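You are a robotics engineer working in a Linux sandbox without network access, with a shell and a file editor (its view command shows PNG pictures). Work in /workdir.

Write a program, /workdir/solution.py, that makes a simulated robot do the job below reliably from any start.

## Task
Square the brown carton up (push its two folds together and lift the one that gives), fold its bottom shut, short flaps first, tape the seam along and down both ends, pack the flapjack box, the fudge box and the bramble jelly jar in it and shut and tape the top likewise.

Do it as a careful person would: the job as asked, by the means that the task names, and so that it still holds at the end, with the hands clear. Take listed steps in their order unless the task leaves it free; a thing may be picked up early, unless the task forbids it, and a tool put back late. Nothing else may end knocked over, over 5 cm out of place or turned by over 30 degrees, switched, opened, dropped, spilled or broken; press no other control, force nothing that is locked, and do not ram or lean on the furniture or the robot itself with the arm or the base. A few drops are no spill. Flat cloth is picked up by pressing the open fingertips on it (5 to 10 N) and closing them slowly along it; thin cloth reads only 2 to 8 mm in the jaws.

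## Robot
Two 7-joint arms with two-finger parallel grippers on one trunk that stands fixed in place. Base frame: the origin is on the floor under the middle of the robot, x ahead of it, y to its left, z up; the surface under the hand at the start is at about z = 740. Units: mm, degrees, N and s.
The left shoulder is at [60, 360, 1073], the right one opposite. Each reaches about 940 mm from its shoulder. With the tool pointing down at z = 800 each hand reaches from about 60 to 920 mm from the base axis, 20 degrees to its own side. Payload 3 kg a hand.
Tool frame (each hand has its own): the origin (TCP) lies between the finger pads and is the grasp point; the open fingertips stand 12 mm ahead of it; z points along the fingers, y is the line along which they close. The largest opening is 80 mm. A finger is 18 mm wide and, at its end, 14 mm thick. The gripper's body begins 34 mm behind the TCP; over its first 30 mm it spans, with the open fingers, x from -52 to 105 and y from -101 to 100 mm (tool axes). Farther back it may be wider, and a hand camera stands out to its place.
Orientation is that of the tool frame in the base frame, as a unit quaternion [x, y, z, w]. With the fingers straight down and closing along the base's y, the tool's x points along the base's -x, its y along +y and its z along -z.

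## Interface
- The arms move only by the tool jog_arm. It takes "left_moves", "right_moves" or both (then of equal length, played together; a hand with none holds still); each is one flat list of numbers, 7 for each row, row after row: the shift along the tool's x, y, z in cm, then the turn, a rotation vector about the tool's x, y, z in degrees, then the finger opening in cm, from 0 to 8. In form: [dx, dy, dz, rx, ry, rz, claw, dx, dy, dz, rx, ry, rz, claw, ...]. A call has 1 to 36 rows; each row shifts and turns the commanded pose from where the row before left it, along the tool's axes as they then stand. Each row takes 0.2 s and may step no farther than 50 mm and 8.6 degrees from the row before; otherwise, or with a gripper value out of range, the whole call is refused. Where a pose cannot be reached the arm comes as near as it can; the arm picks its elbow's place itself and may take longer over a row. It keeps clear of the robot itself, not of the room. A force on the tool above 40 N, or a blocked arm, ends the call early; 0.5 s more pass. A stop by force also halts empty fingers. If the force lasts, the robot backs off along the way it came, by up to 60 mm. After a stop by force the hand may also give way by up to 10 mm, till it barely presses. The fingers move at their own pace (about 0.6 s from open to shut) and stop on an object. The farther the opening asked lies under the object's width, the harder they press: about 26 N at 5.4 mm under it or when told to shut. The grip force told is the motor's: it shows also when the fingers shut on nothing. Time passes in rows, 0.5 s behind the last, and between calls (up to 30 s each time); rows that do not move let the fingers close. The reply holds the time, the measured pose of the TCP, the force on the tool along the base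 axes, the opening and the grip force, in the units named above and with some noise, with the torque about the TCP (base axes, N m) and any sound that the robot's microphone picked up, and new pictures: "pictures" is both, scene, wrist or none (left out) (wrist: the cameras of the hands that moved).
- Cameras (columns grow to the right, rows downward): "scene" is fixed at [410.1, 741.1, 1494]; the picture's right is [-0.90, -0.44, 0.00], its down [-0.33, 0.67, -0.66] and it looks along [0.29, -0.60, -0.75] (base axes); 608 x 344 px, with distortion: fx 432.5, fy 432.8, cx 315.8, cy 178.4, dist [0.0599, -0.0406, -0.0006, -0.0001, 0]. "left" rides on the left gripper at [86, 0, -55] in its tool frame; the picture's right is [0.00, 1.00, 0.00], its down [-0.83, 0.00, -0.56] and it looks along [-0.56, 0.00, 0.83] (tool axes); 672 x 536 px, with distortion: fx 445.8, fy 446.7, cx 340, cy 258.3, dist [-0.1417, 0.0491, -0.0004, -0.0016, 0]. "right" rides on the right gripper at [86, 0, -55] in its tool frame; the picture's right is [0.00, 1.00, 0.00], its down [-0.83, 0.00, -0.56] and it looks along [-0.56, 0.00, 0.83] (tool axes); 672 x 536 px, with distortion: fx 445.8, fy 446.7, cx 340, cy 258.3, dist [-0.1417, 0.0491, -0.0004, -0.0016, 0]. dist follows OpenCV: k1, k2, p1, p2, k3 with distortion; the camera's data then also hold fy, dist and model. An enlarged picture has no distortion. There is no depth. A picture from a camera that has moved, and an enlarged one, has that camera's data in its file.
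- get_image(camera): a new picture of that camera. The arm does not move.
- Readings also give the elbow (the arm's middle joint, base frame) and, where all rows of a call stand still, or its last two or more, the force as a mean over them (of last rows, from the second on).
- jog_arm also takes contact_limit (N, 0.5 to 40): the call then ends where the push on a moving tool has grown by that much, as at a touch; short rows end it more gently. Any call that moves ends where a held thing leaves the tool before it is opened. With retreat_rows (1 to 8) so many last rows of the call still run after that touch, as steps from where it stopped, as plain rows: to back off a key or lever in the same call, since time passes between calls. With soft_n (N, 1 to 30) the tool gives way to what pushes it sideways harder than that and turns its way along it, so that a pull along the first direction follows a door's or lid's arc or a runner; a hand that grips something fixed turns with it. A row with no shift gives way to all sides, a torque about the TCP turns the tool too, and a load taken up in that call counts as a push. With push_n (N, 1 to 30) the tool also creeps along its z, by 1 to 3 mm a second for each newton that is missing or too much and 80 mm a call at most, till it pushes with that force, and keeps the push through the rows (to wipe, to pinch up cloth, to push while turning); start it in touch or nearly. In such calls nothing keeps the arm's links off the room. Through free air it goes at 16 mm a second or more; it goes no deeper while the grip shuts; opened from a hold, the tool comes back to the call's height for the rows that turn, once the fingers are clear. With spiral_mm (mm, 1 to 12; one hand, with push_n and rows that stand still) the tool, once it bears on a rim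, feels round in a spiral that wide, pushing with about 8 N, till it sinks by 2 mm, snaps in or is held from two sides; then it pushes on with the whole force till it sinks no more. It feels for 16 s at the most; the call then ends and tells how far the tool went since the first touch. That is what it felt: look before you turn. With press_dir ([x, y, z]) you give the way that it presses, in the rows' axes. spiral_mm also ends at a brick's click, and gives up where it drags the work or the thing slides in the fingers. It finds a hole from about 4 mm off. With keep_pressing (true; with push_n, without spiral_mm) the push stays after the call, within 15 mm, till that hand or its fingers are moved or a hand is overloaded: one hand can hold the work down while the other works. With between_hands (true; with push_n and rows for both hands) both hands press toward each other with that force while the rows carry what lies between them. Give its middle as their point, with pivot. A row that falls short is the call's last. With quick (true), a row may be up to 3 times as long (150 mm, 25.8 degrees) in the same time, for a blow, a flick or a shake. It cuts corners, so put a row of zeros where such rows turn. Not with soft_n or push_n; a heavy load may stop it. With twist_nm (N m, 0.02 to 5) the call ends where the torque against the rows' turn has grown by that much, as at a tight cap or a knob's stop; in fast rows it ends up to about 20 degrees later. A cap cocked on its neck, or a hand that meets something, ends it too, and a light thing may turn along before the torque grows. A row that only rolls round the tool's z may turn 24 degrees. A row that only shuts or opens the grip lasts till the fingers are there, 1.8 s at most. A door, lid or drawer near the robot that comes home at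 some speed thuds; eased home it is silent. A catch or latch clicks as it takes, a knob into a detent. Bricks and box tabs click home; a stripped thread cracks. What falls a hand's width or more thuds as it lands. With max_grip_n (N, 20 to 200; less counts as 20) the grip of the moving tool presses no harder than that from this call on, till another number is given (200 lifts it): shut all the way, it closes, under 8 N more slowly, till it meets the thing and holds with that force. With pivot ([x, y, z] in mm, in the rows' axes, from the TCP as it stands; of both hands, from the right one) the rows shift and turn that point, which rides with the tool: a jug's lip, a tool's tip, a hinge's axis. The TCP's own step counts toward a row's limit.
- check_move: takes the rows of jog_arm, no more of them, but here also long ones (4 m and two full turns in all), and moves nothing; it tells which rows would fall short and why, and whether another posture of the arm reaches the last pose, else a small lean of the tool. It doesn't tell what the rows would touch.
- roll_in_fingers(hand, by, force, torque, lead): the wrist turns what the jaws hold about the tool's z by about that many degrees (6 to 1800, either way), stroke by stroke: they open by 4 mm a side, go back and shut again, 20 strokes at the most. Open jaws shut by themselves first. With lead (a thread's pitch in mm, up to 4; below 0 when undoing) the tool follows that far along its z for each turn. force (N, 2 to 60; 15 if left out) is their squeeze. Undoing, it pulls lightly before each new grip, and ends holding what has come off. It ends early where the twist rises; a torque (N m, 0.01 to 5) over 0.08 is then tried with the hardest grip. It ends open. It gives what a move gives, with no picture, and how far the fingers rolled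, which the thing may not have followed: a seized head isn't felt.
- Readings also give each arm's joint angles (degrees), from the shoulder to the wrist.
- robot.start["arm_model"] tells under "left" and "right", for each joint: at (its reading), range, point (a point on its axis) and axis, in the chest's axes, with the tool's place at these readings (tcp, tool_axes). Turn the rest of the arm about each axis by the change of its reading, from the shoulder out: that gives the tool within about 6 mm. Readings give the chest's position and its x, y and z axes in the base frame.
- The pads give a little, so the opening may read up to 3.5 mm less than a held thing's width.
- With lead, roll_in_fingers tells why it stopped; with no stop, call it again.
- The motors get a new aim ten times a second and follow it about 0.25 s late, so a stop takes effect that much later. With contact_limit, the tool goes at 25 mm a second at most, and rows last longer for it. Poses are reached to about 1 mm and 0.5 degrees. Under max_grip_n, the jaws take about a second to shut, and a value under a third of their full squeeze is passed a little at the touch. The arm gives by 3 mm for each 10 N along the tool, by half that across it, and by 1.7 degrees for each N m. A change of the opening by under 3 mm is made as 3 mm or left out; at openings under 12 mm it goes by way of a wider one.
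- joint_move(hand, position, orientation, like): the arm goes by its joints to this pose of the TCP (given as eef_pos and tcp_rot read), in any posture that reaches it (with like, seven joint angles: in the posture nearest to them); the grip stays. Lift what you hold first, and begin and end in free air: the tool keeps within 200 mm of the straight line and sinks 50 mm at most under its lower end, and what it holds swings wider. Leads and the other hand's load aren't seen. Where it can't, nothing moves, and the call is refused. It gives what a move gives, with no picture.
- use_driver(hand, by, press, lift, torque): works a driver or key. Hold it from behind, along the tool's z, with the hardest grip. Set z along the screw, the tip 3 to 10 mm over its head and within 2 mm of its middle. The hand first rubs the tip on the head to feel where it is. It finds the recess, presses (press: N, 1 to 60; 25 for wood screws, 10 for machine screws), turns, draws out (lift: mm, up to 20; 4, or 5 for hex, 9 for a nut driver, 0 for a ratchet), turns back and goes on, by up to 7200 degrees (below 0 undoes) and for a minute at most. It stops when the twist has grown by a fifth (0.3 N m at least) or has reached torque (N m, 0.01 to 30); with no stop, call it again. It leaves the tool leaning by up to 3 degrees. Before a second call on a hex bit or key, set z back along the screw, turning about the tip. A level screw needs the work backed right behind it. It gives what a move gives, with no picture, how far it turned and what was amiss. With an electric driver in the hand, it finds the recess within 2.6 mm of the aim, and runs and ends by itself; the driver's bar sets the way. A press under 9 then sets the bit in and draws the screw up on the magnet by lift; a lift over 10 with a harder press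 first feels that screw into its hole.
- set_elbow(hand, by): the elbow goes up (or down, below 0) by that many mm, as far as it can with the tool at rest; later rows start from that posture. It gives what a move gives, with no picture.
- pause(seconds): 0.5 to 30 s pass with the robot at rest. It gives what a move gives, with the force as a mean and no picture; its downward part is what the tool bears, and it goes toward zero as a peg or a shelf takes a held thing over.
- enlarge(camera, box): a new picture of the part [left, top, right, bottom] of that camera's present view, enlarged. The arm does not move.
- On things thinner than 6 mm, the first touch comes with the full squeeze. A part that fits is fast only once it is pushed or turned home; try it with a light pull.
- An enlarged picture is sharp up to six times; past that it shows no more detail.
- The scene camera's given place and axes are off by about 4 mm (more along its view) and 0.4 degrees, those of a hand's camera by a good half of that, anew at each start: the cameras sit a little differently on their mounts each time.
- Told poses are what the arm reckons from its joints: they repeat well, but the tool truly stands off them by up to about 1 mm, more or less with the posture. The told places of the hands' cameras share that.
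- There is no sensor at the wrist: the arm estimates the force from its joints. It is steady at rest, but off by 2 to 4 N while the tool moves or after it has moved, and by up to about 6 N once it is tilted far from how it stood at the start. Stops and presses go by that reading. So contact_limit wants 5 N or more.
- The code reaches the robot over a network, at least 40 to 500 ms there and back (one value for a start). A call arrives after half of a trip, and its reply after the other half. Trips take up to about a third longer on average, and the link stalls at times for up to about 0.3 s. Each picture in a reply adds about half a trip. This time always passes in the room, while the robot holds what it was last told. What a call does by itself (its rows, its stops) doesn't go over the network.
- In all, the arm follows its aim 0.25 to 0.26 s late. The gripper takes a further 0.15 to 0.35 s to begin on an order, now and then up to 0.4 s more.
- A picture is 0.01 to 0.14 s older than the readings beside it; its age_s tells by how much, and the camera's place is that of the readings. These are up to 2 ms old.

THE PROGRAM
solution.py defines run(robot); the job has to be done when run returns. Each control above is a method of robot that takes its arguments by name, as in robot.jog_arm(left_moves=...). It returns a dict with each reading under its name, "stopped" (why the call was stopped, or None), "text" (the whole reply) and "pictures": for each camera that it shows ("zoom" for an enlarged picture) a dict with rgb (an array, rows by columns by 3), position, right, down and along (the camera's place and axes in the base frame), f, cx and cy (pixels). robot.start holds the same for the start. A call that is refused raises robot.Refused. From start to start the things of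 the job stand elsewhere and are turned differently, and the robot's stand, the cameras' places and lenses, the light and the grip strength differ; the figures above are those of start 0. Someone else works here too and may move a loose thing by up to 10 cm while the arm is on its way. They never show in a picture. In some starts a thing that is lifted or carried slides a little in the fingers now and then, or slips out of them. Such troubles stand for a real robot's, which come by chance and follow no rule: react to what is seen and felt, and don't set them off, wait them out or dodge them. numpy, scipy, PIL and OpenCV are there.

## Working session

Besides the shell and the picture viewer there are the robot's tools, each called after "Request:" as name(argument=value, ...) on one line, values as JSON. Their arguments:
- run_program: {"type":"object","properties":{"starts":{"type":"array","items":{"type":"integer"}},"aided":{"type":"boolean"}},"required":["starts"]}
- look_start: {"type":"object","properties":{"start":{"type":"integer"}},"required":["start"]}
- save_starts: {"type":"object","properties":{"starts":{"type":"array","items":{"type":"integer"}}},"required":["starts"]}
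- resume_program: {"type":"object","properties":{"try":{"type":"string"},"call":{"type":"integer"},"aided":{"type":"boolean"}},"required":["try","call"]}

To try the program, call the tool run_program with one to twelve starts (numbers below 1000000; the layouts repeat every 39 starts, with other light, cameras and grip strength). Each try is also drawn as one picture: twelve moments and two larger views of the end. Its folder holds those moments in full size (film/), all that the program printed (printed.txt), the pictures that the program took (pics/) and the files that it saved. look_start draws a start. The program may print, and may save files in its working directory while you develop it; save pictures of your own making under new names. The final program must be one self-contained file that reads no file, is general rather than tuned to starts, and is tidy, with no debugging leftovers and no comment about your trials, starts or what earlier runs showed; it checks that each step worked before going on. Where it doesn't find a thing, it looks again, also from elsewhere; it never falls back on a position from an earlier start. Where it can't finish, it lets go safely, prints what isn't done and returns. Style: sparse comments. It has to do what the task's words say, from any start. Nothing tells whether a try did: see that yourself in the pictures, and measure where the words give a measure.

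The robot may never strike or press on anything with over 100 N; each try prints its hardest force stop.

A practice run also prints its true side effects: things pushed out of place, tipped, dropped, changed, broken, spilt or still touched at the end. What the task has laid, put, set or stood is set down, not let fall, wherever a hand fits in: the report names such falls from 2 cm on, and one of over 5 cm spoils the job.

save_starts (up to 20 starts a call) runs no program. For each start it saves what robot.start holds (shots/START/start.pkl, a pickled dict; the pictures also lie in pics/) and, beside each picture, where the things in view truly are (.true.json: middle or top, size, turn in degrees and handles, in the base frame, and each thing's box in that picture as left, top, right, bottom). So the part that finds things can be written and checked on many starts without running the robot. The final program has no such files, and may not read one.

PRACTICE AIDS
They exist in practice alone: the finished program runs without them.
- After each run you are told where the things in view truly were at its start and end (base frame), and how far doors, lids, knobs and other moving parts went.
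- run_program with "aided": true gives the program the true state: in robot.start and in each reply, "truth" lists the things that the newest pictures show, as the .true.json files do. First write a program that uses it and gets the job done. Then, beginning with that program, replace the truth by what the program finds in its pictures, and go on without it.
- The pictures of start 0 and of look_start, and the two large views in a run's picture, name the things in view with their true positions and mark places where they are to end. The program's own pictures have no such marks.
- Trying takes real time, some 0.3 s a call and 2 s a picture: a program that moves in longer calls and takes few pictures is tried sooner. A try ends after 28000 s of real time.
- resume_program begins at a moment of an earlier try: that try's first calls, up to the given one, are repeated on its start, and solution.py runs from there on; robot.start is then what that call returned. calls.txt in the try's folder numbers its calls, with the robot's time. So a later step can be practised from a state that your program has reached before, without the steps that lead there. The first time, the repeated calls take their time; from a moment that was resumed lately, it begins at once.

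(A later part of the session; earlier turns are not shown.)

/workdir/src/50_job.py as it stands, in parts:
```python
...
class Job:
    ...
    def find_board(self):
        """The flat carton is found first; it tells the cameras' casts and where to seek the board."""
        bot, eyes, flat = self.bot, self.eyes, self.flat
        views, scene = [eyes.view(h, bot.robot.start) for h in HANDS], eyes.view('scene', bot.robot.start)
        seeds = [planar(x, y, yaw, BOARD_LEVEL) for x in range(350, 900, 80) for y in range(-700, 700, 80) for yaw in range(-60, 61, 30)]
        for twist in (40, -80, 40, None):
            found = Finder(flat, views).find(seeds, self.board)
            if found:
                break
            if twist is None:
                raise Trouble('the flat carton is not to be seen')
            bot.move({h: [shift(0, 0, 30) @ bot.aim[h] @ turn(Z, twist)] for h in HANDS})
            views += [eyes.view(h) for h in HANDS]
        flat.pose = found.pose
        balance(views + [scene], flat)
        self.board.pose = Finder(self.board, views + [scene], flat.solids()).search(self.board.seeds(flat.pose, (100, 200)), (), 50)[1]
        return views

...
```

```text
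truly, at the start (base frame, mm): brown carton middle [682.0, 126.0, 754.0], turned -90.0 degrees; flapjack box middle [704.0, 433.0, 771.0], turned 158.0 degrees; brown carton inside top [637.0, 126.0, 835.0], turned -90.0 degrees; fudge box middle [578.0, 432.0, 769.0], turned -69.0 degrees; bramble jelly jar middle [727.0, 306.0, 783.0], turned 35.0 degrees; brown carton back bottom flap middle [591.0, -34.0, 763.0], turned to 0.0 degrees (shut 90.0, open 0.0); brown carton back wall middle [682.0, -34.0, 763.0], turned to 178.0 degrees (shut 90.0, open 0.0); packing board middle [682.0, 26.0, 746.0], turned -90.0 degrees; brown carton back top flap middle [773.0, -34.0, 763.0], turned to 0.0 degrees (shut 90.0, open 0.0); brown carton left bottom flap middle [595.0, 161.0, 760.0], turned to 0.0 degrees (shut 90.0, open 0.0); brown carton front bottom flap middle [591.0, 126.0, 754.0], turned to 0.0 degrees (shut 90.0, open 0.0); brown carton left wall middle [682.0, 161.0, 760.0], turned to 2.0 degrees (shut 90.0, open 0.0); blue tape gun middle [686.0, -277.0, 781.0], turned 5.0 degrees; brown carton front top flap middle [773.0, 126.0, 754.0], turned to 0.0 degrees (shut 90.0, open 0.0); brown carton left top flap middle [769.0, 161.0, 760.0], turned to 0.0 degrees (shut 90.0, open 0.0); apple middle [448.0, 754.0, 827.0], turned -160.0 degrees
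truly, at the end (base frame, mm): brown carton middle [680.0, 111.0, 883.0], turned 156.0 degrees; flapjack box middle [704.0, 433.0, 771.0], turned 158.0 degrees; brown carton inside top [647.0, 36.0, 928.0], turned 156.0 degrees; fudge box middle [578.0, 433.0, 769.0], turned -69.0 degrees; bramble jelly jar middle [727.0, 306.0, 783.0], turned 35.0 degrees; brown carton back bottom flap middle [615.0, -40.0, 975.0], turned to -0.0 degrees (shut 90.0, open 0.0); brown carton right bottom flap middle [541.0, 83.0, 971.0], turned to 0.3 degrees (shut 90.0, open 0.0); brown carton front bottom flap middle [680.0, 111.0, 975.0], turned to 0.0 degrees (shut 90.0, open 0.0); brown carton right wall middle [541.0, 82.0, 883.0], turned to 90.4 degrees (shut 90.0, open 0.0); brown carton back wall middle [615.0, -40.0, 883.0], turned to 89.6 degrees (shut 90.0, open 0.0); brown carton left bottom flap middle [755.0, -11.0, 971.0], turned to 0.0 degrees (shut 90.0, open 0.0); brown carton right top flap middle [541.0, 83.0, 796.0], turned to 0.3 degrees (shut 90.0, open 0.0); brown carton left wall middle [755.0, -11.0, 883.0], turned to 90.4 degrees (shut 90.0, open 0.0); brown carton back top flap middle [616.0, -39.0, 792.0], turned to 0.3 degrees (shut 90.0, open 0.0); brown carton front top flap middle [680.0, 111.0, 792.0], turned to -0.2 degrees (shut 90.0, open 0.0); blue tape gun middle [686.0, -277.0, 781.0], turned 5.0 degrees
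truly, parts that move: brown carton back bottom flap turns from 90 (shut) to 0 (open) degrees: 0 at the start, 0 to 0 on the way, -0 at the end; brown carton back wall turns from 90 (shut) to 0 (open) degrees: 178 at the start, 47.2 to 178 on the way, 89.6 at the end; brown carton back top flap turns from 90 (shut) to 0 (open) degrees: 0 at the start, 0 to 0.3 on the way, 0.3 at the end; brown carton left bottom flap turns from 90 (shut) to 0 (open) degrees: 0 at the start, 0 to 0 on the way, 0 at the end; brown carton front bottom flap turns from 90 (shut) to 0 (open) degrees: 0 at the start, 0 to 0 on the way, 0 at the end; brown carton left wall turns from 90 (shut) to 0 (open) degrees: 2 at the start, 2 to 132.8 on the way, 90.4 at the end; brown carton front top flap turns from 90 (shut) to 0 (open) degrees: 0 at the start, -0.2 to 0 on the way, -0.2 at the end; brown carton left top flap turns from 90 (shut) to 0 (open) degrees: 0 at the start, 0 to 0 on the way, 0 at the end

start 67: the program ran to its end; ended at 141 s after 51 calls; force stops 0; side effects: none; picture: runs/049_start67/film.png
truly, at the start (base frame, mm): brown carton middle [571.0, 149.0, 754.0], turned -90.0 degrees; flapjack box middle [565.0, 413.0, 772.0], turned 34.0 degrees; brown carton inside top [527.0, 149.0, 835.0], turned -90.0 degrees; fudge box middle [432.0, 345.0, 770.0], turned -49.0 degrees; bramble jelly jar middle [579.0, 304.0, 783.0], turned 102.0 degrees; brown carton back bottom flap middle [481.0, -12.0, 763.0], turned to 0.0 degrees (shut 90.0, open 0.0); brown carton back wall middle [572.0, -11.0, 763.0], turned to 178.0 degrees (shut 90.0, open 0.0); packing board middle [572.0, 49.0, 746.0], turned -90.0 degrees; brown carton front bottom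 flap middle [480.0, 148.0, 754.0], turned to 0.0 degrees (shut 90.0, open 0.0); brown carton back top flap middle [663.0, -11.0, 763.0], turned to 0.0 degrees (shut 90.0, open 0.0); brown carton left bottom flap middle [484.0, 184.0, 760.0], turned to 0.0 degrees (shut 90.0, open 0.0); brown carton left wall middle [571.0, 184.0, 760.0], turned to 2.0 degrees (shut 90.0, open 0.0); brown carton front top flap middle [663.0, 149.0, 754.0], turned to 0.0 degrees (shut 90.0, open 0.0); brown carton left top flap middle [659.0, 184.0, 760.0], turned to 0.0 degrees (shut 90.0, open 0.0); blue tape gun middle [577.0, -254.0, 781.0], turned 5.0 degrees
truly, at the end (base frame, mm): brown carton middle [519.0, 140.0, 883.0], turned 174.0 degrees; flapjack box middle [565.0, 413.0, 772.0], turned 34.0 degrees; fudge box middle [432.0, 345.0, 770.0], turned -49.0 degrees; bramble jelly jar middle [579.0, 304.0, 783.0], turned 102.0 degrees; brown carton back bottom flap middle [503.0, -23.0, 975.0], turned to -0.0 degrees (shut 90.0, open 0.0); brown carton front bottom flap middle [519.0, 140.0, 975.0], turned to 0.1 degrees (shut 90.0, open 0.0); brown carton right bottom flap middle [395.0, 70.0, 971.0], turned to 0.7 degrees (shut 90.0, open 0.0); brown carton back wall middle [503.0, -23.0, 883.0], turned to 90.0 degrees (shut 90.0, open 0.0); brown carton right wall middle [395.0, 70.0, 883.0], turned to 90.0 degrees (shut 90.0, open 0.0); brown carton left bottom flap middle [628.0, 47.0, 971.0], turned to 0.0 degrees (shut 90.0, open 0.0); brown carton back top flap middle [503.0, -23.0, 792.0], turned to 0.0 degrees (shut 90.0, open 0.0); brown carton right top flap middle [395.0, 70.0, 796.0], turned to 0.4 degrees (shut 90.0, open 0.0); brown carton front top flap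 middle [519.0, 140.0, 792.0], turned to 0.9 degrees (shut 90.0, open 0.0); brown carton left wall middle [628.0, 47.0, 883.0], turned to 90.0 degrees (shut 90.0, open 0.0); blue tape gun middle [577.0, -254.0, 781.0], turned 5.0 degrees; brown carton left top flap middle [628.0, 47.0, 796.0], turned to 0.0 degrees (shut 90.0, open 0.0)
truly, parts that move: brown carton back bottom flap turns from 90 (shut) to 0 (open) degrees: 0 at the start, 0 to 0 on the way, -0 at the end; brown carton back wall turns from 90 (shut) to 0 (open) degrees: 178 at the start, 47.2 to 178 on the way, 90 at the end; brown carton front bottom flap turns from 90 (shut) to 0 (open) degrees: 0 at the start, 0 to 0.1 on the way, 0.1 at the end; brown carton back top flap turns from 90 (shut) to 0 (open) degrees: 0 at the start, 0 to 0 on the way, 0 at the end; brown carton left bottom flap turns from 90 (shut) to 0 (open) degrees: 0 at the start, 0 to 0 on the way, 0 at the end; brown carton left wall turns from 90 (shut) to 0 (open) degrees: 2 at the start, 2 to 132.8 on the way, 90 at the end; brown carton front top flap turns from 90 (shut) to 0 (open) degrees: 0 at the start, 0 to 0.9 on the way, 0.9 at the end; brown carton left top flap turns from 90 (shut) to 0 (open) degrees: 0 at the start, 0 to 0 on the way, 0 at the end

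start 70: the program ran to its end; ended at 223 s after 77 calls; force stops 0; side effects: none; picture: runs/049_start70/film.png
truly, at the start (base frame, mm): brown carton middle [606.0, -358.0, 754.0], turned -135.0 degrees; flapjack box middle [818.0, -169.0, 772.0], turned 65.0 degrees; brown carton inside top [575.0, -326.0, 835.0], turned -135.0 degrees; fudge box middle [717.0, -127.0, 770.0], turned 25.0 degrees; bramble jelly jar middle [867.0, -288.0, 783.0], turned -94.0 degrees; brown carton back bottom flap middle [429.0, -405.0, 763.0], turned to 0.0 degrees (shut 90.0, open 0.0); brown carton back wall middle [493.0, -470.0, 763.0], turned to 178.0 degrees (shut 90.0, open 0.0); packing board middle [535.0, -428.0, 746.0], turned -135.0 degrees; brown carton front bottom flap middle [542.0, -293.0, 754.0], turned to 0.0 degrees (shut 90.0, open 0.0); brown carton left bottom flap middle [570.0, -271.0, 760.0], turned to 0.0 degrees (shut 90.0, open 0.0); brown carton back top flap middle [557.0, -535.0, 763.0], turned to 0.0 degrees (shut 90.0, open 0.0); brown carton left wall middle [631.0, -333.0, 760.0], turned to 2.0 degrees (shut 90.0, open 0.0); brown carton front top flap middle [671.0, -422.0, 754.0], turned to 0.0 degrees (shut 90.0, open 0.0); blue tape gun middle [323.0, -644.0, 781.0], turned -40.0 degrees; brown carton left top flap middle [693.0, -395.0, 760.0], turned to 0.0 degrees (shut 90.0, open 0.0)
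truly, at the end (base frame, mm): brown carton middle [497.0, -244.0, 883.0], turned 177.0 degrees; flapjack box middle [818.0, -169.0, 772.0], turned 65.0 degrees; brown carton inside top [492.0, -325.0, 928.0], turned 177.0 degrees; fudge box middle [717.0, -127.0, 770.0], turned 25.0 degrees; bramble jelly jar middle [867.0, -288.0, 783.0], turned -94.0 degrees; brown carton right bottom flap middle [375.0, -319.0, 971.0], turned to 0.0 degrees (shut 90.0, open 0.0); brown carton front bottom flap middle [497.0, -244.0, 975.0], turned to 0.1 degrees (shut 90.0, open 0.0); brown carton back bottom flap middle [486.0, -407.0, 975.0], turned to -0.0 degrees (shut 90.0, open 0.0); brown carton right wall middle [375.0, -320.0, 883.0], turned to 89.2 degrees (shut 90.0, open 0.0); brown carton left bottom flap middle [608.0, -332.0, 971.0], turned to 0.0 degrees (shut 90.0, open 0.0); brown carton back wall middle [486.0, -407.0, 883.0], turned to 90.8 degrees (shut 90.0, open 0.0); brown carton left wall middle [608.0, -332.0, 883.0], turned to 89.2 degrees (shut 90.0, open 0.0); brown carton right top flap middle [375.0, -319.0, 796.0], turned to 0.3 degrees (shut 90.0, open 0.0); brown carton front top flap middle [497.0, -244.0, 792.0], turned to 0.6 degrees (shut 90.0, open 0.0); brown carton back top flap middle [486.0, -407.0, 792.0], turned to -0.0 degrees (shut 90.0, open 0.0); brown carton left top flap middle [608.0, -332.0, 796.0], turned to 0.0 degrees (shut 90.0, open 0.0)
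truly, parts that move: brown carton back bottom flap turns from 90 (shut) to 0 (open) degrees: 0 at the start, 0 to 0 on the way, -0 at the end; brown carton back wall turns from 90 (shut) to 0 (open) degrees: 178 at the start, 47.2 to 178 on the way, 90.8 at the end; brown carton front bottom flap turns from 90 (shut) to 0 (open) degrees: 0 at the start, 0 to 0.1 on the way, 0.1 at the end; brown carton left bottom flap turns from 90 (shut) to 0 (open) degrees: 0 at the start, 0 to 0 on the way, 0 at the end; brown carton back top flap turns from 90 (shut) to 0 (open) degrees: 0 at the start, 0 to 0 on the way, -0 at the end; brown carton left wall turns from 90 (shut) to 0 (open) degrees: 2 at the start, 2 to 132.8 on the way, 89.2 at the end; brown carton front top flap turns from 90 (shut) to 0 (open) degrees: 0 at the start, 0 to 0.6 on the way, 0.6 at the end; brown carton left top flap turns from 90 (shut) to 0 (open) degrees: 0 at the start, 0 to 0 on the way, 0 at the end

start 53: the program ran to its end; ended at 199 s after 71 calls; force stops 0; side effects: none; picture: runs/049_start53/film.png
truly, at the start (base frame, mm): brown carton middle [589.0, -364.0, 754.0], turned -135.0 degrees; flapjack box middle [785.0, -196.0, 772.0], turned 51.0 degrees; brown carton inside top [557.0, -333.0, 835.0], turned -135.0 degrees; fudge box middle [628.0, -119.0, 770.0], turned 63.0 degrees; bramble jelly jar middle [850.0, -305.0, 783.0], turned 168.0 degrees; brown carton back wall middle [475.0, -477.0, 763.0], turned to 178.0 degrees (shut 90.0, open 0.0); brown carton right wall middle [450.0, -502.0, 757.0], turned to 2.0 degrees (shut 90.0, open 0.0); brown carton right bottom flap middle [389.0, -440.0, 757.0], turned to -0.0 degrees (shut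 90.0, open 0.0); brown carton back bottom flap middle [411.0, -412.0, 763.0], turned to 0.0 degrees (shut 90.0, open 0.0); brown carton right top flap middle [512.0, -564.0, 757.0], turned to -0.0 degrees (shut 90.0, open 0.0); brown carton back top flap middle [540.0, -542.0, 763.0], turned to 0.0 degrees (shut 90.0, open 0.0); blue tape gun middle [305.0, -651.0, 781.0], turned -40.0 degrees; packing board middle [518.0, -435.0, 746.0], turned -135.0 degrees; brown carton left bottom flap middle [552.0, -277.0, 760.0], turned to 0.0 degrees (shut 90.0, open 0.0); brown carton front bottom flap middle [524.0, -299.0, 754.0], turned to 0.0 degrees (shut 90.0, open 0.0); brown carton left wall middle [614.0, -340.0, 760.0], turned to 2.0 degrees (shut 90.0, open 0.0)
truly, at the end (base frame, mm): brown carton middle [480.0, -250.0, 883.0], turned 177.0 degrees; flapjack box middle [785.0, -196.0, 772.0], turned 51.0 degrees; brown carton inside top [476.0, -331.0, 928.0], turned 177.0 degrees; fudge box middle [628.0, -119.0, 770.0], turned 63.0 degrees; bramble jelly jar middle [850.0, -305.0, 783.0], turned 168.0 degrees; brown carton right bottom flap middle [358.0, -325.0, 971.0], turned to 0.1 degrees (shut 90.0, open 0.0); brown carton front bottom flap middle [480.0, -250.0, 975.0], turned to 0.1 degrees (shut 90.0, open 0.0); brown carton back bottom flap middle [469.0, -413.0, 975.0], turned to -0.0 degrees (shut 90.0, open 0.0); brown carton right wall middle [358.0, -326.0, 883.0], turned to 88.7 degrees (shut 90.0, open 0.0); brown carton left bottom flap middle [591.0, -337.0, 971.0], turned to 0.0 degrees (shut 90.0, open 0.0); brown carton back wall middle [469.0, -413.0, 883.0], turned to 91.3 degrees (shut 90.0, open 0.0); brown carton left wall middle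 [591.0, -337.0, 883.0], turned to 88.7 degrees (shut 90.0, open 0.0); brown carton right top flap middle [358.0, -325.0, 796.0], turned to 0.4 degrees (shut 90.0, open 0.0); brown carton front top flap middle [480.0, -251.0, 792.0], turned to 2.0 degrees (shut 90.0, open 0.0); brown carton back top flap middle [469.0, -413.0, 792.0], turned to -0.0 degrees (shut 90.0, open 0.0); brown carton left top flap middle [591.0, -337.0, 796.0], turned to 0.0 degrees (shut 90.0, open 0.0)
truly, parts that move: brown carton back wall turns from 90 (shut) to 0 (open) degrees: 178 at the start, 47 to 178 on the way, 91.3 at the end; brown carton right wall turns from 90 (shut) to 0 (open) degrees: 2 at the start, 2 to 133 on the way, 88.7 at the end; brown carton right bottom flap turns from 90 (shut) to 0 (open) degrees: -0 at the start, -0 to 0.1 on the way, 0.1 at the end; brown carton back bottom flap turns from 90 (shut) to 0 (open) degrees: 0 at the start, 0 to 0 on the way, -0 at the end; brown carton right top flap turns from 90 (shut) to 0 (open) degrees: -0 at the start, -0 to 0.4 on the way, 0.4 at the end; brown carton back top flap turns from 90 (shut) to 0 (open) degrees: 0 at the start, 0 to 0 on the way, -0 at the end; brown carton left bottom flap turns from 90 (shut) to 0 (open) degrees: 0 at the start, 0 to 0 on the way, 0 at the end; brown carton front bottom flap turns from 90 (shut) to 0 (open) degrees: 0 at the start, 0 to 0.1 on the way, 0.1 at the end

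start 41: the program ran to its end; ended at 121 s after 40 calls; force stops 0; side effects: none; picture: runs/049_start41/film.png
truly, at the start (base frame, mm): brown carton middle [697.0, 123.0, 754.0], turned -83.0 degrees; flapjack box middle [833.0, 420.0, 772.0], turned -93.0 degrees; brown carton inside top [653.0, 118.0, 835.0], turned -83.0 degrees; fudge box middle [624.0, 433.0, 770.0], turned 120.0 degrees; bramble jelly jar middle [811.0, 318.0, 783.0], turned 178.0 degrees; brown carton back bottom flap middle [626.0, -47.0, 763.0], turned to 0.0 degrees (shut 90.0, open 0.0); brown carton right bottom flap middle [634.0, -81.0, 757.0], turned to -0.0 degrees (shut 90.0, open 0.0); brown carton back wall middle [717.0, -36.0, 763.0], turned to 178.0 degrees (shut 90.0, open 0.0); packing board middle [729.0, 52.0, 746.0], turned -91.0 degrees; brown carton front bottom flap middle [607.0, 112.0, 754.0], turned to 0.0 degrees (shut 90.0, open 0.0); brown carton back top flap middle [807.0, -25.0, 763.0], turned to 0.0 degrees (shut 90.0, open 0.0); brown carton left bottom flap middle [606.0, 147.0, 760.0], turned to 0.0 degrees (shut 90.0, open 0.0); blue tape gun middle [729.0, -251.0, 781.0], turned 4.0 degrees; brown carton left wall middle [693.0, 158.0, 760.0], turned to 2.0 degrees (shut 90.0, open 0.0); brown carton front top flap middle [788.0, 134.0, 754.0], turned to 0.0 degrees (shut 90.0, open 0.0); brown carton left top flap middle [780.0, 168.0, 760.0], turned to 0.0 degrees (shut 90.0, open 0.0)
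truly, at the end (base frame, mm): brown carton middle [650.0, 140.0, 883.0], turned 161.0 degrees; flapjack box middle [833.0, 420.0, 772.0], turned -93.0 degrees; brown carton inside top [624.0, 63.0, 928.0], turned 161.0 degrees; fudge box middle [624.0, 433.0, 770.0], turned 120.0 degrees; bramble jelly jar middle [811.0, 318.0, 783.0], turned 178.0 degrees; brown carton back bottom flap middle [598.0, -15.0, 975.0], turned to -0.0 degrees (shut 90.0, open 0.0); brown carton right bottom flap middle [514.0, 100.0, 971.0], turned to 0.7 degrees (shut 90.0, open 0.0); brown carton front bottom flap middle [650.0, 140.0, 975.0], turned to 0.0 degrees (shut 90.0, open 0.0); brown carton back wall middle [598.0, -15.0, 883.0], turned to 89.9 degrees (shut 90.0, open 0.0); brown carton right wall middle [513.0, 100.0, 883.0], turned to 90.1 degrees (shut 90.0, open 0.0); brown carton left bottom flap middle [735.0, 25.0, 971.0], turned to 0.0 degrees (shut 90.0, open 0.0); brown carton right top flap middle [514.0, 100.0, 796.0], turned to 0.1 degrees (shut 90.0, open 0.0); brown carton back top flap middle [598.0, -15.0, 792.0], turned to 0.1 degrees (shut 90.0, open 0.0); brown carton left wall middle [735.0, 25.0, 883.0], turned to 90.1 degrees (shut 90.0, open 0.0); brown carton front top flap middle [650.0, 140.0, 792.0], turned to 0.3 degrees (shut 90.0, open 0.0); brown carton left top flap middle [735.0, 25.0, 796.0], turned to 0.0 degrees (shut 90.0, open 0.0)
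truly, parts that move: brown carton back bottom flap turns from 90 (shut) to 0 (open) degrees: 0 at the start, 0 to 0 on the way, -0 at the end; brown carton right bottom flap turns from 90 (shut) to 0 (open) degrees: -0 at the start, -0 to 0.7 on the way, 0.7 at the end; brown carton back wall turns from 90 (shut) to 0 (open) degrees: 178 at the start, 47.2 to 178 on the way, 89.9 at the end; brown carton front bottom flap turns from 90 (shut) to 0 (open) degrees: 0 at the start, 0 to 0 on the way, 0 at the end; brown carton back top flap turns from 90 (shut) to 0 (open) degrees: 0 at the start, 0 to 0.1 on the way, 0.1 at the end; brown carton left bottom flap turns from 90 (shut) to 0 (open) degrees: 0 at the start, 0 to 0 on the way, 0 at the end; brown carton left wall turns from 90 (shut) to 0 (open) degrees: 2 at the start, 2 to 132.8 on the way, 90.1 at the end; brown carton front top flap turns from 90 (shut) to 0 (open) degrees: 0 at the start, 0 to 0.3 on the way, 0.3 at the end

start 57: the program ran to its end; ended at 146 s after 50 calls; force stops 0; side effects: none; picture: runs/049_start57/film.png
truly, at the start (base frame, mm): brown carton middle [630.0, 114.0, 754.0], turned -90.0 degrees; flapjack box middle [616.0, 299.0, 772.0], turned -62.0 degrees; brown carton inside top [585.0, 114.0, 835.0], turned -90.0 degrees; fudge box middle [520.0, 430.0, 767.0], turned 146.0 degrees; bramble jelly jar middle [654.0, 473.0, 766.0], turned 3.0 degrees; brown carton back bottom flap middle [539.0, -46.0, 763.0], turned to 0.0 degrees (shut 90.0, open 0.0); brown carton right bottom flap middle [543.0, -81.0, 757.0], turned to -0.0 degrees (shut 90.0, open 0.0); fruit bowl middle [350.0, 789.0, 817.0], turned -180.0 degrees; apple middle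 [289.0, 790.0, 829.0], turned 50.0 degrees; brown carton front bottom flap middle [539.0, 114.0, 754.0], turned to 0.0 degrees (shut 90.0, open 0.0); brown carton back wall middle [631.0, -46.0, 763.0], turned to 178.0 degrees (shut 90.0, open 0.0); brown carton right wall middle [631.0, -81.0, 757.0], turned to 2.0 degrees (shut 90.0, open 0.0); brown carton left bottom flap middle [542.0, 149.0, 760.0], turned to 0.0 degrees (shut 90.0, open 0.0); packing board middle [630.0, 14.0, 746.0], turned -90.0 degrees; brown carton left wall middle [630.0, 149.0, 760.0], turned to 2.0 degrees (shut 90.0, open 0.0); brown carton back top flap middle [722.0, -45.0, 763.0], turned to 0.0 degrees (shut 90.0, open 0.0)
truly, at the end (base frame, mm): brown carton middle [595.0, 102.0, 883.0], turned 162.0 degrees; flapjack box middle [616.0, 299.0, 772.0], turned -62.0 degrees; brown carton inside top [570.0, 24.0, 928.0], turned 162.0 degrees; fudge box middle [520.0, 430.0, 767.0], turned 146.0 degrees; brown carton back bottom flap middle [545.0, -54.0, 975.0], turned to -0.0 degrees (shut 90.0, open 0.0); brown carton right bottom flap middle [460.0, 60.0, 971.0], turned to 0.9 degrees (shut 90.0, open 0.0); brown carton front bottom flap middle [595.0, 102.0, 975.0], turned to 0.1 degrees (shut 90.0, open 0.0); brown carton back wall middle [545.0, -54.0, 883.0], turned to 90.1 degrees (shut 90.0, open 0.0); brown carton right wall middle [459.0, 60.0, 883.0], turned to 89.9 degrees (shut 90.0, open 0.0); brown carton left bottom flap middle [681.0, -12.0, 971.0], turned to 0.0 degrees (shut 90.0, open 0.0); brown carton right top flap middle [459.0, 60.0, 796.0], turned to 0.2 degrees (shut 90.0, open 0.0); brown carton back top flap middle [545.0, -53.0, 792.0], turned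 to 0.2 degrees (shut 90.0, open 0.0); brown carton left wall middle [681.0, -12.0, 883.0], turned to 89.9 degrees (shut 90.0, open 0.0); brown carton front top flap middle [595.0, 102.0, 792.0], turned to 0.4 degrees (shut 90.0, open 0.0); brown carton left top flap middle [681.0, -12.0, 796.0], turned to 0.0 degrees (shut 90.0, open 0.0); blue tape gun middle [635.0, -289.0, 781.0], turned 5.0 degrees
truly, parts that move: brown carton back bottom flap turns from 90 (shut) to 0 (open) degrees: 0 at the start, 0 to 0 on the way, -0 at the end; brown carton right bottom flap turns from 90 (shut) to 0 (open) degrees: -0 at the start, -0 to 1 on the way, 0.9 at the end; brown carton front bottom flap turns from 90 (shut) to 0 (open) degrees: 0 at the start, 0 to 0.1 on the way, 0.1 at the end; brown carton back wall turns from 90 (shut) to 0 (open) degrees: 178 at the start, 46.7 to 178 on the way, 90.1 at the end; brown carton right wall turns from 90 (shut) to 0 (open) degrees: 2 at the start, 2 to 133.3 on the way, 89.9 at the end; brown carton left bottom flap turns from 90 (shut) to 0 (open) degrees: 0 at the start, 0 to 0 on the way, 0 at the end; brown carton left wall turns from 90 (shut) to 0 (open) degrees: 2 at the start, 2 to 133.3 on the way, 89.9 at the end; brown carton back top flap turns from 90 (shut) to 0 (open) degrees: 0 at the start, 0 to 0.2 on the way, 0.2 at the end

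start 73: the program ran to its end; ended at 128 s after 40 calls; force stops 0; side effects: none; picture: runs/049_start73/film.png
truly, at the start (base frame, mm): brown carton middle [616.0, 109.0, 754.0], turned -80.0 degrees; flapjack box middle [634.0, 362.0, 772.0], turned -82.0 degrees; brown carton inside top [572.0, 101.0, 835.0], turned -80.0 degrees; fudge box middle [716.0, 450.0, 767.0], turned 112.0 degrees; bramble jelly jar middle [743.0, 327.0, 783.0], turned 89.0 degrees; brown carton back bottom flap middle [554.0, -64.0, 763.0], turned to 0.0 degrees (shut 90.0, open 0.0); brown carton front bottom flap middle [526.0, 93.0, 754.0], turned to 0.0 degrees (shut 90.0, open 0.0); brown carton left bottom flap middle [524.0, 129.0, 760.0], turned to 0.0 degrees (shut 90.0, open 0.0); brown carton back wall middle [644.0, -48.0, 763.0], turned to 178.0 degrees (shut 90.0, open 0.0); packing board middle [629.0, 34.0, 746.0], turned -89.0 degrees; brown carton left wall middle [610.0, 144.0, 760.0], turned to 2.0 degrees (shut 90.0, open 0.0); apple middle [398.0, 754.0, 827.0], turned -160.0 degrees
truly, at the end (base frame, mm): brown carton middle [592.0, 122.0, 883.0], turned 163.0 degrees; flapjack box middle [634.0, 362.0, 772.0], turned -82.0 degrees; brown carton inside top [568.0, 43.0, 928.0], turned 163.0 degrees; fudge box middle [716.0, 450.0, 767.0], turned 112.0 degrees; bramble jelly jar middle [743.0, 327.0, 783.0], turned 89.0 degrees; brown carton back bottom flap middle [546.0, -35.0, 975.0], turned to -0.0 degrees (shut 90.0, open 0.0); brown carton right bottom flap middle [458.0, 77.0, 971.0], turned to 1.1 degrees (shut 90.0, open 0.0); brown carton front bottom flap middle [592.0, 122.0, 975.0], turned to 0.0 degrees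 (shut 90.0, open 0.0); brown carton back wall middle [546.0, -35.0, 883.0], turned to 89.6 degrees (shut 90.0, open 0.0); brown carton right wall middle [457.0, 77.0, 883.0], turned to 90.4 degrees (shut 90.0, open 0.0); brown carton left bottom flap middle [681.0, 9.0, 971.0], turned to 0.0 degrees (shut 90.0, open 0.0); brown carton right top flap middle [457.0, 77.0, 796.0], turned to 0.2 degrees (shut 90.0, open 0.0); brown carton back top flap middle [546.0, -35.0, 792.0], turned to 0.1 degrees (shut 90.0, open 0.0); brown carton left wall middle [681.0, 9.0, 883.0], turned to 90.4 degrees (shut 90.0, open 0.0); brown carton front top flap middle [592.0, 122.0, 792.0], turned to 0.3 degrees (shut 90.0, open 0.0); brown carton left top flap middle [681.0, 9.0, 796.0], turned to 0.0 degrees (shut 90.0, open 0.0)
truly, parts that move: brown carton back bottom flap turns from 90 (shut) to 0 (open) degrees: 0 at the start, 0 to 0 on the way, -0 at the end; brown carton front bottom flap turns from 90 (shut) to 0 (open) degrees: 0 at the start, 0 to 0 on the way, 0 at the end; brown carton left bottom flap turns from 90 (shut) to 0 (open) degrees: 0 at the start, 0 to 0 on the way, 0 at the end; brown carton back wall turns from 90 (shut) to 0 (open) degrees: 178 at the start, 47.2 to 178 on the way, 89.6 at the end; brown carton left wall turns from 90 (shut) to 0 (open) degrees: 2 at the start, 2 to 132.8 on the way, 90.4 at the end; brown carton left top flap turns from 90 (shut) to 0 (open) degrees: 0 at the start, 0 to 0 on the way, 0 at the end; brown carton front top flap turns from 90 (shut) to 0 (open) degrees: 0 at the start, 0 to 0.3 on the way, 0.3 at the end; brown carton back top flap turns from 90 (shut) to 0 (open) degrees: 0 at the start, 0 to 0.1 on the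 way, 0.1 at the end

start 42: the program ran to its end; ended at 133 s after 40 calls; force stops 0; side effects: none; picture: runs/049_start42/film.png
truly, at the start (base frame, mm): brown carton middle [735.0, 155.0, 754.0], turned -90.0 degrees; flapjack box middle [732.0, 375.0, 772.0], turned -95.0 degrees; brown carton inside top [691.0, 156.0, 835.0], turned -90.0 degrees; fudge box middle [614.0, 322.0, 770.0], turned 89.0 degrees; bramble jelly jar middle [819.0, 418.0, 783.0], turned -154.0 degrees; brown carton back bottom flap middle [643.0, -4.0, 763.0], turned to 0.0 degrees (shut 90.0, open 0.0); brown carton right bottom flap middle [646.0, -39.0, 757.0], turned to -0.0 degrees (shut 90.0, open 0.0); brown carton back wall middle [734.0, -4.0, 763.0], turned to 178.0 degrees (shut 90.0, open 0.0); brown carton front bottom flap middle [644.0, 156.0, 754.0], turned to 0.0 degrees (shut 90.0, open 0.0); brown carton left bottom flap middle [648.0, 191.0, 760.0], turned to 0.0 degrees (shut 90.0, open 0.0); packing board middle [734.0, 55.0, 746.0], turned -90.0 degrees; brown carton left wall middle [735.0, 191.0, 760.0], turned to 2.0 degrees (shut 90.0, open 0.0); brown carton back top flap middle [825.0, -5.0, 763.0], turned to 0.0 degrees (shut 90.0, open 0.0); blue tape gun middle [736.0, -247.0, 781.0], turned 5.0 degrees; brown carton front top flap middle [826.0, 155.0, 754.0], turned to 0.0 degrees (shut 90.0, open 0.0)
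truly, at the end (base frame, mm): brown carton middle [654.0, 145.0, 883.0], turned 162.0 degrees; flapjack box middle [732.0, 375.0, 772.0], turned -95.0 degrees; brown carton inside top [628.0, 67.0, 928.0], turned 162.0 degrees; fudge box middle [614.0, 322.0, 770.0], turned 89.0 degrees; bramble jelly jar middle [819.0, 418.0, 783.0], turned -154.0 degrees; brown carton back bottom flap middle [603.0, -11.0, 975.0], turned to -0.0 degrees (shut 90.0, open 0.0); brown carton right bottom flap middle [518.0, 103.0, 971.0], turned to 1.1 degrees (shut 90.0, open 0.0); brown carton front bottom flap middle [654.0, 145.0, 975.0], turned to 0.0 degrees (shut 90.0, open 0.0); brown carton back wall middle [603.0, -11.0, 883.0], turned to 90.0 degrees (shut 90.0, open 0.0); brown carton right wall middle [517.0, 103.0, 883.0], turned to 90.0 degrees (shut 90.0, open 0.0); brown carton left bottom flap middle [739.0, 30.0, 971.0], turned to 0.0 degrees (shut 90.0, open 0.0); brown carton right top flap middle [518.0, 104.0, 796.0], turned to 0.2 degrees (shut 90.0, open 0.0); brown carton back top flap middle [603.0, -11.0, 792.0], turned to 0.2 degrees (shut 90.0, open 0.0); brown carton left wall middle [739.0, 30.0, 883.0], turned to 90.0 degrees (shut 90.0, open 0.0); brown carton front top flap middle [654.0, 144.0, 792.0], turned to 0.1 degrees (shut 90.0, open 0.0); brown carton left top flap middle [739.0, 30.0, 796.0], turned to 0.0 degrees (shut 90.0, open 0.0)
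truly, parts that move: brown carton back bottom flap turns from 90 (shut) to 0 (open) degrees: 0 at the start, 0 to 0 on the way, -0 at the end; brown carton right bottom flap turns from 90 (shut) to 0 (open) degrees: -0 at the start, -0 to 1.3 on the way, 1.1 at the end; brown carton back wall turns from 90 (shut) to 0 (open) degrees: 178 at the start, 47.1 to 178 on the way, 90 at the end; brown carton front bottom flap turns from 90 (shut) to 0 (open) degrees: 0 at the start, 0 to 0 on the way, 0 at the end; brown carton left bottom flap turns from 90 (shut) to 0 (open) degrees: 0 at the start, 0 to 0 on the way, 0 at the end; brown carton left wall turns from 90 (shut) to 0 (open) degrees: 2 at the start, 2 to 132.9 on the way, 90 at the end; brown carton back top flap turns from 90 (shut) to 0 (open) degrees: 0 at the start, 0 to 0.2 on the way, 0.2 at the end; brown carton front top flap turns from 90 (shut) to 0 (open) degrees: 0 at the start, 0 to 0.1 on the way, 0.1 at the end

start 61: the program ran to its end; ended at 210 s after 71 calls; force stops 0; side effects: none; picture: runs/049_start61/film.png
truly, at the start (base frame, mm): brown carton middle [597.0, -361.0, 754.0], turned -135.0 degrees; flapjack box middle [755.0, -193.0, 772.0], turned -68.0 degrees; brown carton inside top [566.0, -329.0, 835.0], turned -135.0 degrees; fudge box middle [641.0, -122.0, 770.0], turned 155.0 degrees; bramble jelly jar middle [813.0, -337.0, 783.0], turned -159.0 degrees; brown carton right wall middle [459.0, -499.0, 757.0], turned to 2.0 degrees (shut 90.0, open 0.0); brown carton back wall middle [484.0, -474.0, 763.0], turned to 178.0 degrees (shut 90.0, open 0.0); brown carton right bottom flap middle [397.0, -437.0, 757.0], turned to -0.0 degrees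 (shut 90.0, open 0.0); blue tape gun middle [315.0, -648.0, 781.0], turned -40.0 degrees; brown carton back bottom flap middle [419.0, -409.0, 763.0], turned to 0.0 degrees (shut 90.0, open 0.0); brown carton right top flap middle [521.0, -560.0, 757.0], turned to -0.0 degrees (shut 90.0, open 0.0); brown carton back top flap middle [549.0, -538.0, 763.0], turned to 0.0 degrees (shut 90.0, open 0.0); packing board middle [526.0, -431.0, 746.0], turned -135.0 degrees; brown carton front bottom flap middle [532.0, -296.0, 754.0], turned to 0.0 degrees (shut 90.0, open 0.0); brown carton front top flap middle [662.0, -425.0, 754.0], turned to 0.0 degrees (shut 90.0, open 0.0); brown carton left wall middle [622.0, -336.0, 760.0], turned to 2.0 degrees (shut 90.0, open 0.0)
truly, at the end (base frame, mm): brown carton middle [487.0, -248.0, 883.0], turned 177.0 degrees; flapjack box middle [755.0, -193.0, 772.0], turned -68.0 degrees; brown carton inside top [483.0, -329.0, 928.0], turned 177.0 degrees; fudge box middle [641.0, -122.0, 770.0], turned 155.0 degrees; bramble jelly jar middle [813.0, -337.0, 783.0], turned -159.0 degrees; brown carton right bottom flap middle [365.0, -323.0, 971.0], turned to 0.1 degrees (shut 90.0, open 0.0); brown carton front bottom flap middle [487.0, -248.0, 975.0], turned to 0.1 degrees (shut 90.0, open 0.0); brown carton back bottom flap middle [476.0, -411.0, 975.0], turned to -0.0 degrees (shut 90.0, open 0.0); brown carton right wall middle [365.0, -323.0, 883.0], turned to 89.0 degrees (shut 90.0, open 0.0); brown carton left bottom flap middle [598.0, -335.0, 971.0], turned to 0.0 degrees (shut 90.0, open 0.0); brown carton back wall middle [476.0, -411.0, 883.0], turned to 91.0 degrees (shut 90.0, open 0.0); brown carton left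 wall middle [598.0, -335.0, 883.0], turned to 89.0 degrees (shut 90.0, open 0.0); brown carton right top flap middle [365.0, -323.0, 796.0], turned to 0.8 degrees (shut 90.0, open 0.0); brown carton front top flap middle [487.0, -248.0, 792.0], turned to 0.5 degrees (shut 90.0, open 0.0); brown carton back top flap middle [476.0, -411.0, 792.0], turned to -0.0 degrees (shut 90.0, open 0.0); brown carton left top flap middle [598.0, -335.0, 796.0], turned to 0.0 degrees (shut 90.0, open 0.0)
truly, parts that move: brown carton right wall turns from 90 (shut) to 0 (open) degrees: 2 at the start, 2 to 133.2 on the way, 89 at the end; brown carton back wall turns from 90 (shut) to 0 (open) degrees: 178 at the start, 46.8 to 178 on the way, 91 at the end; brown carton right bottom flap turns from 90 (shut) to 0 (open) degrees: -0 at the start, -0 to 0.2 on the way, 0.1 at the end; brown carton back bottom flap turns from 90 (shut) to 0 (open) degrees: 0 at the start, 0 to 0 on the way, -0 at the end; brown carton right top flap turns from 90 (shut) to 0 (open) degrees: -0 at the start, -0 to 1 on the way, 0.8 at the end; brown carton back top flap turns from 90 (shut) to 0 (open) degrees: 0 at the start, 0 to 0 on the way, -0 at the end; brown carton front bottom flap turns from 90 (shut) to 0 (open) degrees: 0 at the start, 0 to 0.1 on the way, 0.1 at the end; brown carton front top flap turns from 90 (shut) to 0 (open) degrees: 0 at the start, 0 to 0.5 on the way, 0.5 at the end
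```

```bash
cd /workdir; tail -5 runs/049_start39/log.txt | cut -c1-200; for n in 39 46 55 48 67 70 53 41 57 73 42 61; do echo "-- $n $(tail -1 runs/049_start$n/log.txt)"; grep -v "ready\|station\|squaring\|^==\|File\|Error\|Traceback\|^end" runs/049_start$n/log.txt | grep -v "s lift\|s open\|s over\|squared\|squeezed\|turned\|pressed\|slid" | sed 's/ l e(.*//; s/\[//g; s/\]//g; s/'"'"'//g; s/flat carton/flat/; s/bramble jelly //; s/ box//; s/(0,0,0,0,0)//; s/(0,0,0)//' | awk '/ e[0-9]+ /{ if($1!="NO"){$1="";$2=""}} {printf "%s;",$0}' | sed 's/  */ /g; s/find //g' | cut -c1-720; echo; done
```

```text
    ready 0 [1.0] [('l',)]
    ready 0 [1.0] [('r', '(-29,-47,48,141,46,69,-60)')]
    40 e9 find carton ['0.3 0.65 522'] err(0.4,-0.0,-0.1)  (0,1,-1,-1,-1)
  File "solution.py", line 1710, in persist   File "solution.py", line 1583, in persist   File "solution.py", line 1354, in tip_over   File "solution.py", line 1159, in expect   File "solution.py", li
end call 40 real 309 s cpu 88
-- 39 end call 40 real 309 s cpu 88
 flat 0.2 0.46 864 err(-0.7,-0.7,-0.2);12 21s survey 0.85 0.70 board err(-0.3,-0.0,-0.2) flat err(-1.3,0.2,-0.3); tape gun 0.3 0.85 318 err(0.6,1.2,-0.0); flapjack 0.5 0.90 191 err(0.7,-0.4,0.6); fudge 0.5 0.85 124 err(-0.4,-0.5,-0.3); jar 0.6 0.85 82, 1.3 0.31 43 err(0.0,0.6,0.0); confirm flat 1.1 0.4 0.87 232 1.1 230 err(-1.3,0.2,-0.3); carton 0.4 0.73 539 err(-0.6,-0.1,0.4) moved 12 (4,1,0,0,0); confirm carton 3.5 1.4 0.49 171 5.8 169 err(-0.6,-0.1,0.4); carton 0.3 0.65 522 err(0.4,-0.0,-0.1) (0,1,-1,-1,-1);

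-- 46 end call 40 real 313 s cpu 85
 flat 0.2 0.32 647 err(-2.4,-2.4,-0.1);12 24s survey 0.77 0.64 board err(-1.3,-0.2,0.0) flat err(0.6,0.0,0.2); tape gun 0.3 0.91 382 err(-1.0,1.5,-0.1); flapjack 0.4 0.98 237 err(0.3,-0.6,0.2); fudge 0.6 0.97 120 err(0.2,0.9,-0.7); jar None, 0.9 0.46 42 err(0.5,-1.8,4.8) (0,90,-18); confirm flat 2.0 0.6 0.89 210 2.1 212 err(0.6,0.0,0.2); carton 0.3 0.84 589 err(-1.6,-0.1,-0.0) moved 24 (2,0,0,0,0); confirm carton 2.4 1.5 0.68 224 4.4 228 err(-1.6,-0.1,-0.0); carton 0.3 0.76 608 err(-0.5,-0.2,0.1) (0,-1,0,-2,0);

-- 55 end call 50 real 373 s cpu 111
 flat 0.2 0.46 858 err(-0.3,2.9,0.3);12 19s survey 0.88 0.70 board err(-0.4,0.2,0.5) flat err(0.7,0.9,0.3); tape gun 0.4 0.90 300 err(1.6,1.5,0.5); flapjack 0.5 0.63 140 err(-0.4,0.3,0.3); fudge 0.6 0.96 149 err(-0.5,-0.1,0.4); jar 0.5 0.65 125, None err(-0.4,0.5,0.0); confirm flat 1.8 0.8 0.99 144 2.4 146 err(0.7,0.9,0.3); flat 0.2 0.72 583 err(-0.3,0.7,-0.5); confirm flat 2.3 0.4 0.86 230 2.3 230 err(-0.3,0.7,-0.5); carton 0.4 0.59 419 err(0.3,2.2,-0.0) moved 13 (1,1,0,0,0); confirm carton 2.9 1.6 0.56 186 3.4 186 err(0.3,2.2,-0.0); carton 0.4 0.63 491 err(-0.3,1.4,0.3) (2,1,0,-1,1);

-- 48 end call 40 real 355 s cpu 112
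 ! 3 swerve left (12,-5,4,133,11,44,-46) (17,23,7,83,-11,78,-64) (2,25,26,83,-19,79,-60) other (26,17,5,95,-2,68,31); flat 0.2 0.46 895 err(2.2,0.4,-0.1);12 22s survey 0.85 0.71 board err(-0.1,-0.4,-0.1) flat err(-0.3,-0.6,-0.2); tape gun 0.4 0.78 282 err(0.1,1.3,-0.2); flapjack 0.6 0.72 152 err(-1.5,1.2,-0.6) (-12,-4,-1); fudge 0.7 0.80 105 err(1.4,0.8,-1.6) (-6,-13,-2); jar 0.5 0.77 129, 0.7 0.32 77 err(0.8,-0.3,0.0); confirm flat 0.7 0.5 0.96 269 1.1 254 err(-0.3,-0.6,-0.2); carton 0.3 0.84 629 err(-0.5,-0.3,-0.0) moved 14 (3,0,0,0,0); confirm carton 0.7 1.4 0.74 249 0.7 246 err(-0.5,-0.3,-0.0); carton 0.3 0.76 616 err(1.1,0.2,0.4) (0,0,0,-2,0);

-- 67 end call 51 real 392 s cpu 131
 flat 0.2 0.62 1243 err(0.8,-1.5,0.1);13 21s survey 0.78 0.72 board err(-0.9,-0.3,0.3) flat err(0.2,-0.5,0.2); tape gun 0.4 0.78 283 err(0.3,1.6,0.2); flapjack 0.4 0.76 172 err(-0.6,-0.5,-0.5); fudge 0.5 0.74 147 err(-0.3,-0.4,0.3); jar 0.4 0.79 155, 0.7 0.29 77 err(-0.5,-1.0,0.0); confirm flat 2.6 0.6 1.00 150 2.7 148 err(0.2,-0.5,0.2); flat 0.3 0.63 504 err(-0.5,1.3,0.1); confirm flat 2.1 0.3 0.88 240 2.2 232 err(-0.5,1.3,0.1); carton 0.4 0.57 414 err(-1.5,-0.3,0.0) moved 13 (3,0,0,1,0); confirm carton 1.0 1.5 0.76 239 2.1 227 err(-1.5,-0.3,0.0); carton 0.4 0.46 369 err(-0.0,0.4,0.6) (0,-1,0,-3,1);

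-- 70 end call 77 real 528 s cpu 130
 flat 0.2 0.73 1441 err(-1.0,0.6,-0.4);12 18s survey 0.83 0.74 board err(0.5,0.8,-0.2) flat err(-0.0,1.8,-0.3); tape gun 0.4 0.93 289 err(1.7,2.5,-0.2); flapjack 0.5 0.76 174 err(1.4,-0.6,-0.7); fudge 0.4 0.93 155 err(1.1,-0.2,-0.2); jar 0.7 0.79 86, None err(2.3,0.5,0.0); confirm flat 3.2 0.6 1.00 143 3.2 139 err(-0.0,1.8,-0.3); flat 0.2 0.74 611 err(0.9,2.1,-0.4); confirm flat 2.0 0.3 0.80 431 2.1 429 err(0.9,2.1,-0.4); flat 0.2 0.85 706 err(0.6,0.7,-0.3); confirm flat 0.3 0.4 0.76 252 0.3 251 err(0.6,0.7,-0.3); carton 0.4 0.65 449 err(0.6,1.4,-0.2) moved 17 (2,0,0,1,0); confirm carton 2.9 0.6 0.55 155 8.1 160 err(0.6,1.4,-0.2); carton 0.3 0.74 775 err(1.9,0.8,0.3) moved 6 (3,0,1,1,0); confirm carton 2.7 1.3 

-- 53 end call 71 real 490 s cpu 133
 flat 0.2 0.51 1015 err(-1.8,-1.5,-0.6);12 14s survey 0.82 0.72 board err(-1.3,0.8,-0.2) flat err(-0.9,1.1,-0.3); tape gun 0.4 0.74 234 err(0.8,3.2,-0.2); flapjack 0.5 0.96 230 err(1.4,0.1,-0.6); fudge 0.5 0.92 196 err(1.5,-0.4,0.4); jar 0.7 0.82 94, 0.9 0.26 51 err(0.9,1.1,0.0); confirm flat 3.2 0.6 1.00 146 3.3 146 err(-0.9,1.1,-0.3); flat 0.2 0.81 672 err(0.1,1.9,-0.1); refused it found no way there; nothing moved; refused it found no way there; nothing moved; refused it found no way there; nothing moved; confirm flat 2.3 0.4 0.88 235 2.4 236 err(0.1,1.9,-0.1); carton 0.4 0.67 470 err(-0.2,1.6,-0.2) moved 15 (2,0,0,0,0); confirm carton 2.4 0.7 0.66 143 9.5 148 err(-0.2,1.6,-0.2); carton 0.3 0.76 618 err(1.0,

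-- 41 end call 40 real 308 s cpu 99
 flat 0.2 0.64 1233 err(0.4,-1.0,-0.4);12 14s survey 0.78 0.65 board err(-0.1,-0.3,0.6) flat err(0.2,0.1,-0.3); tape gun 0.3 0.83 348 err(1.8,1.2,0.9); flapjack 0.5 0.60 140 err(0.9,-0.6,0.1); fudge 0.5 0.95 128 err(0.0,0.6,0.3); jar 0.5 0.84 121, None err(0.0,0.4,0.0); confirm flat 0.7 0.5 0.87 210 0.8 204 err(0.2,0.1,-0.3); carton 0.4 0.67 505 err(-1.2,0.0,0.2) moved 11 (3,0,0,1,1); confirm carton 1.5 1.5 0.46 151 1.8 151 err(-1.2,0.0,0.2); carton 0.4 0.63 500 err(0.5,0.8,0.8) (0,0,0,-3,2);

-- 57 end call 50 real 332 s cpu 91
 flat 0.2 0.57 1107 err(-0.3,-0.4,0.2);12 21s survey 0.89 0.66 board err(-0.2,0.1,0.1) flat err(-0.4,-0.8,-0.0); tape gun 0.3 0.94 314 err(-0.7,1.1,0.1); flapjack 0.4 0.88 269 err(0.8,0.7,-1.0); fudge 0.7 0.84 102 err(-1.5,0.1,-0.7) (-10,-6,-3); jar None, 0.8 0.45 52 err(-1.0,-1.0,6.2) (0,90,-18); confirm flat 3.2 0.6 1.00 148 3.4 151 err(-0.4,-0.8,-0.0); flat 0.2 0.66 529 err(0.2,-0.6,-0.2); confirm flat 1.9 0.4 0.98 300 1.9 295 err(0.2,-0.6,-0.2); carton 0.4 0.63 458 err(-1.1,-0.9,0.1) moved 10 (1,0,0,1,0); confirm carton 3.2 1.5 0.68 229 4.4 226 err(-1.1,-0.9,0.1); carton 0.4 0.58 460 err(-0.6,-0.3,-0.0) (-1,0,-1,-2,1);

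-- 73 end call 40 real 305 s cpu 92
 flat 0.2 0.70 1354 err(-0.1,-0.9,0.0);12 22s survey 0.81 0.72 board err(0.0,0.3,0.2) flat err(-0.5,-0.9,-0.3); tape gun 0.3 0.94 328 err(-0.9,0.2,0.3); flapjack 0.4 0.87 223 err(1.1,1.6,-0.5); fudge 0.8 0.88 152 err(-1.7,-0.1,-0.4) (-6,-11,-3); jar 0.6 0.82 111, 0.9 0.33 73 err(0.9,-0.7,0.0); confirm flat 1.2 0.5 0.97 232 1.2 232 err(-0.5,-0.9,-0.3); carton 0.5 0.56 402 err(-0.6,-1.1,0.3) moved 12 (3,1,0,1,0); confirm carton 1.0 1.4 0.71 232 2.5 253 err(-0.6,-1.1,0.3); carton 0.4 0.61 484 err(-0.4,-0.3,0.2) (0,0,-1,-2,1);

-- 42 end call 40 real 266 s cpu 69
 flat 0.2 0.62 1182 err(-0.3,-0.1,-0.6);12 17s survey 0.87 0.67 board err(-1.2,0.6,-0.5) flat err(-2.5,0.4,-0.5); tape gun 0.3 0.84 304 err(-1.2,0.9,-0.2); flapjack 0.4 0.95 269 err(0.2,-1.2,-0.4); fudge 0.5 0.80 156 err(-0.1,0.6,-1.2); jar 0.6 0.83 84, None err(-0.9,-0.4,0.0); confirm flat 1.6 0.4 0.86 256 1.7 244 err(-2.5,0.4,-0.5); carton 0.4 0.66 488 err(-2.1,-0.9,-0.1) moved 13 (2,0,0,0,1); confirm carton 1.4 1.4 0.74 242 1.7 244 err(-2.1,-0.9,-0.1); carton 0.4 0.72 566 err(-0.8,-0.8,-0.4) (0,1,-1,-1,3);

-- 61 end call 71 real 492 s cpu 126
 flat 0.2 0.57 1110 err(-0.3,-2.9,-0.1);12 14s survey 0.79 0.73 board err(-0.1,-0.9,-0.0) flat err(-0.7,0.2,-0.2); tape gun 0.4 0.86 267 err(0.3,1.1,-0.2); flapjack 0.4 0.56 160 err(-0.3,-0.1,-0.3); fudge 0.4 0.97 203 err(-0.1,-1.1,0.5); jar 0.6 0.79 114, 0.8 0.27 66 err(0.2,0.7,0.0); confirm flat 3.4 0.6 1.00 149 3.4 147 err(-0.7,0.2,-0.2); flat 0.2 0.81 676 err(0.7,-0.3,0.1); refused it found no way there; nothing moved; refused it found no way there; nothing moved; refused it found no way there; nothing moved; confirm flat 2.6 0.4 0.91 238 2.7 239 err(0.7,-0.3,0.1); carton 0.4 0.69 479 err(-0.2,-0.6,-0.0) moved 23 (1,0,0,1,1); confirm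 carton 1.7 0.6 0.71 202 5.7 193 err(-0.2,-0.6,-0.0); carton 0.3 0.69 598 e
```

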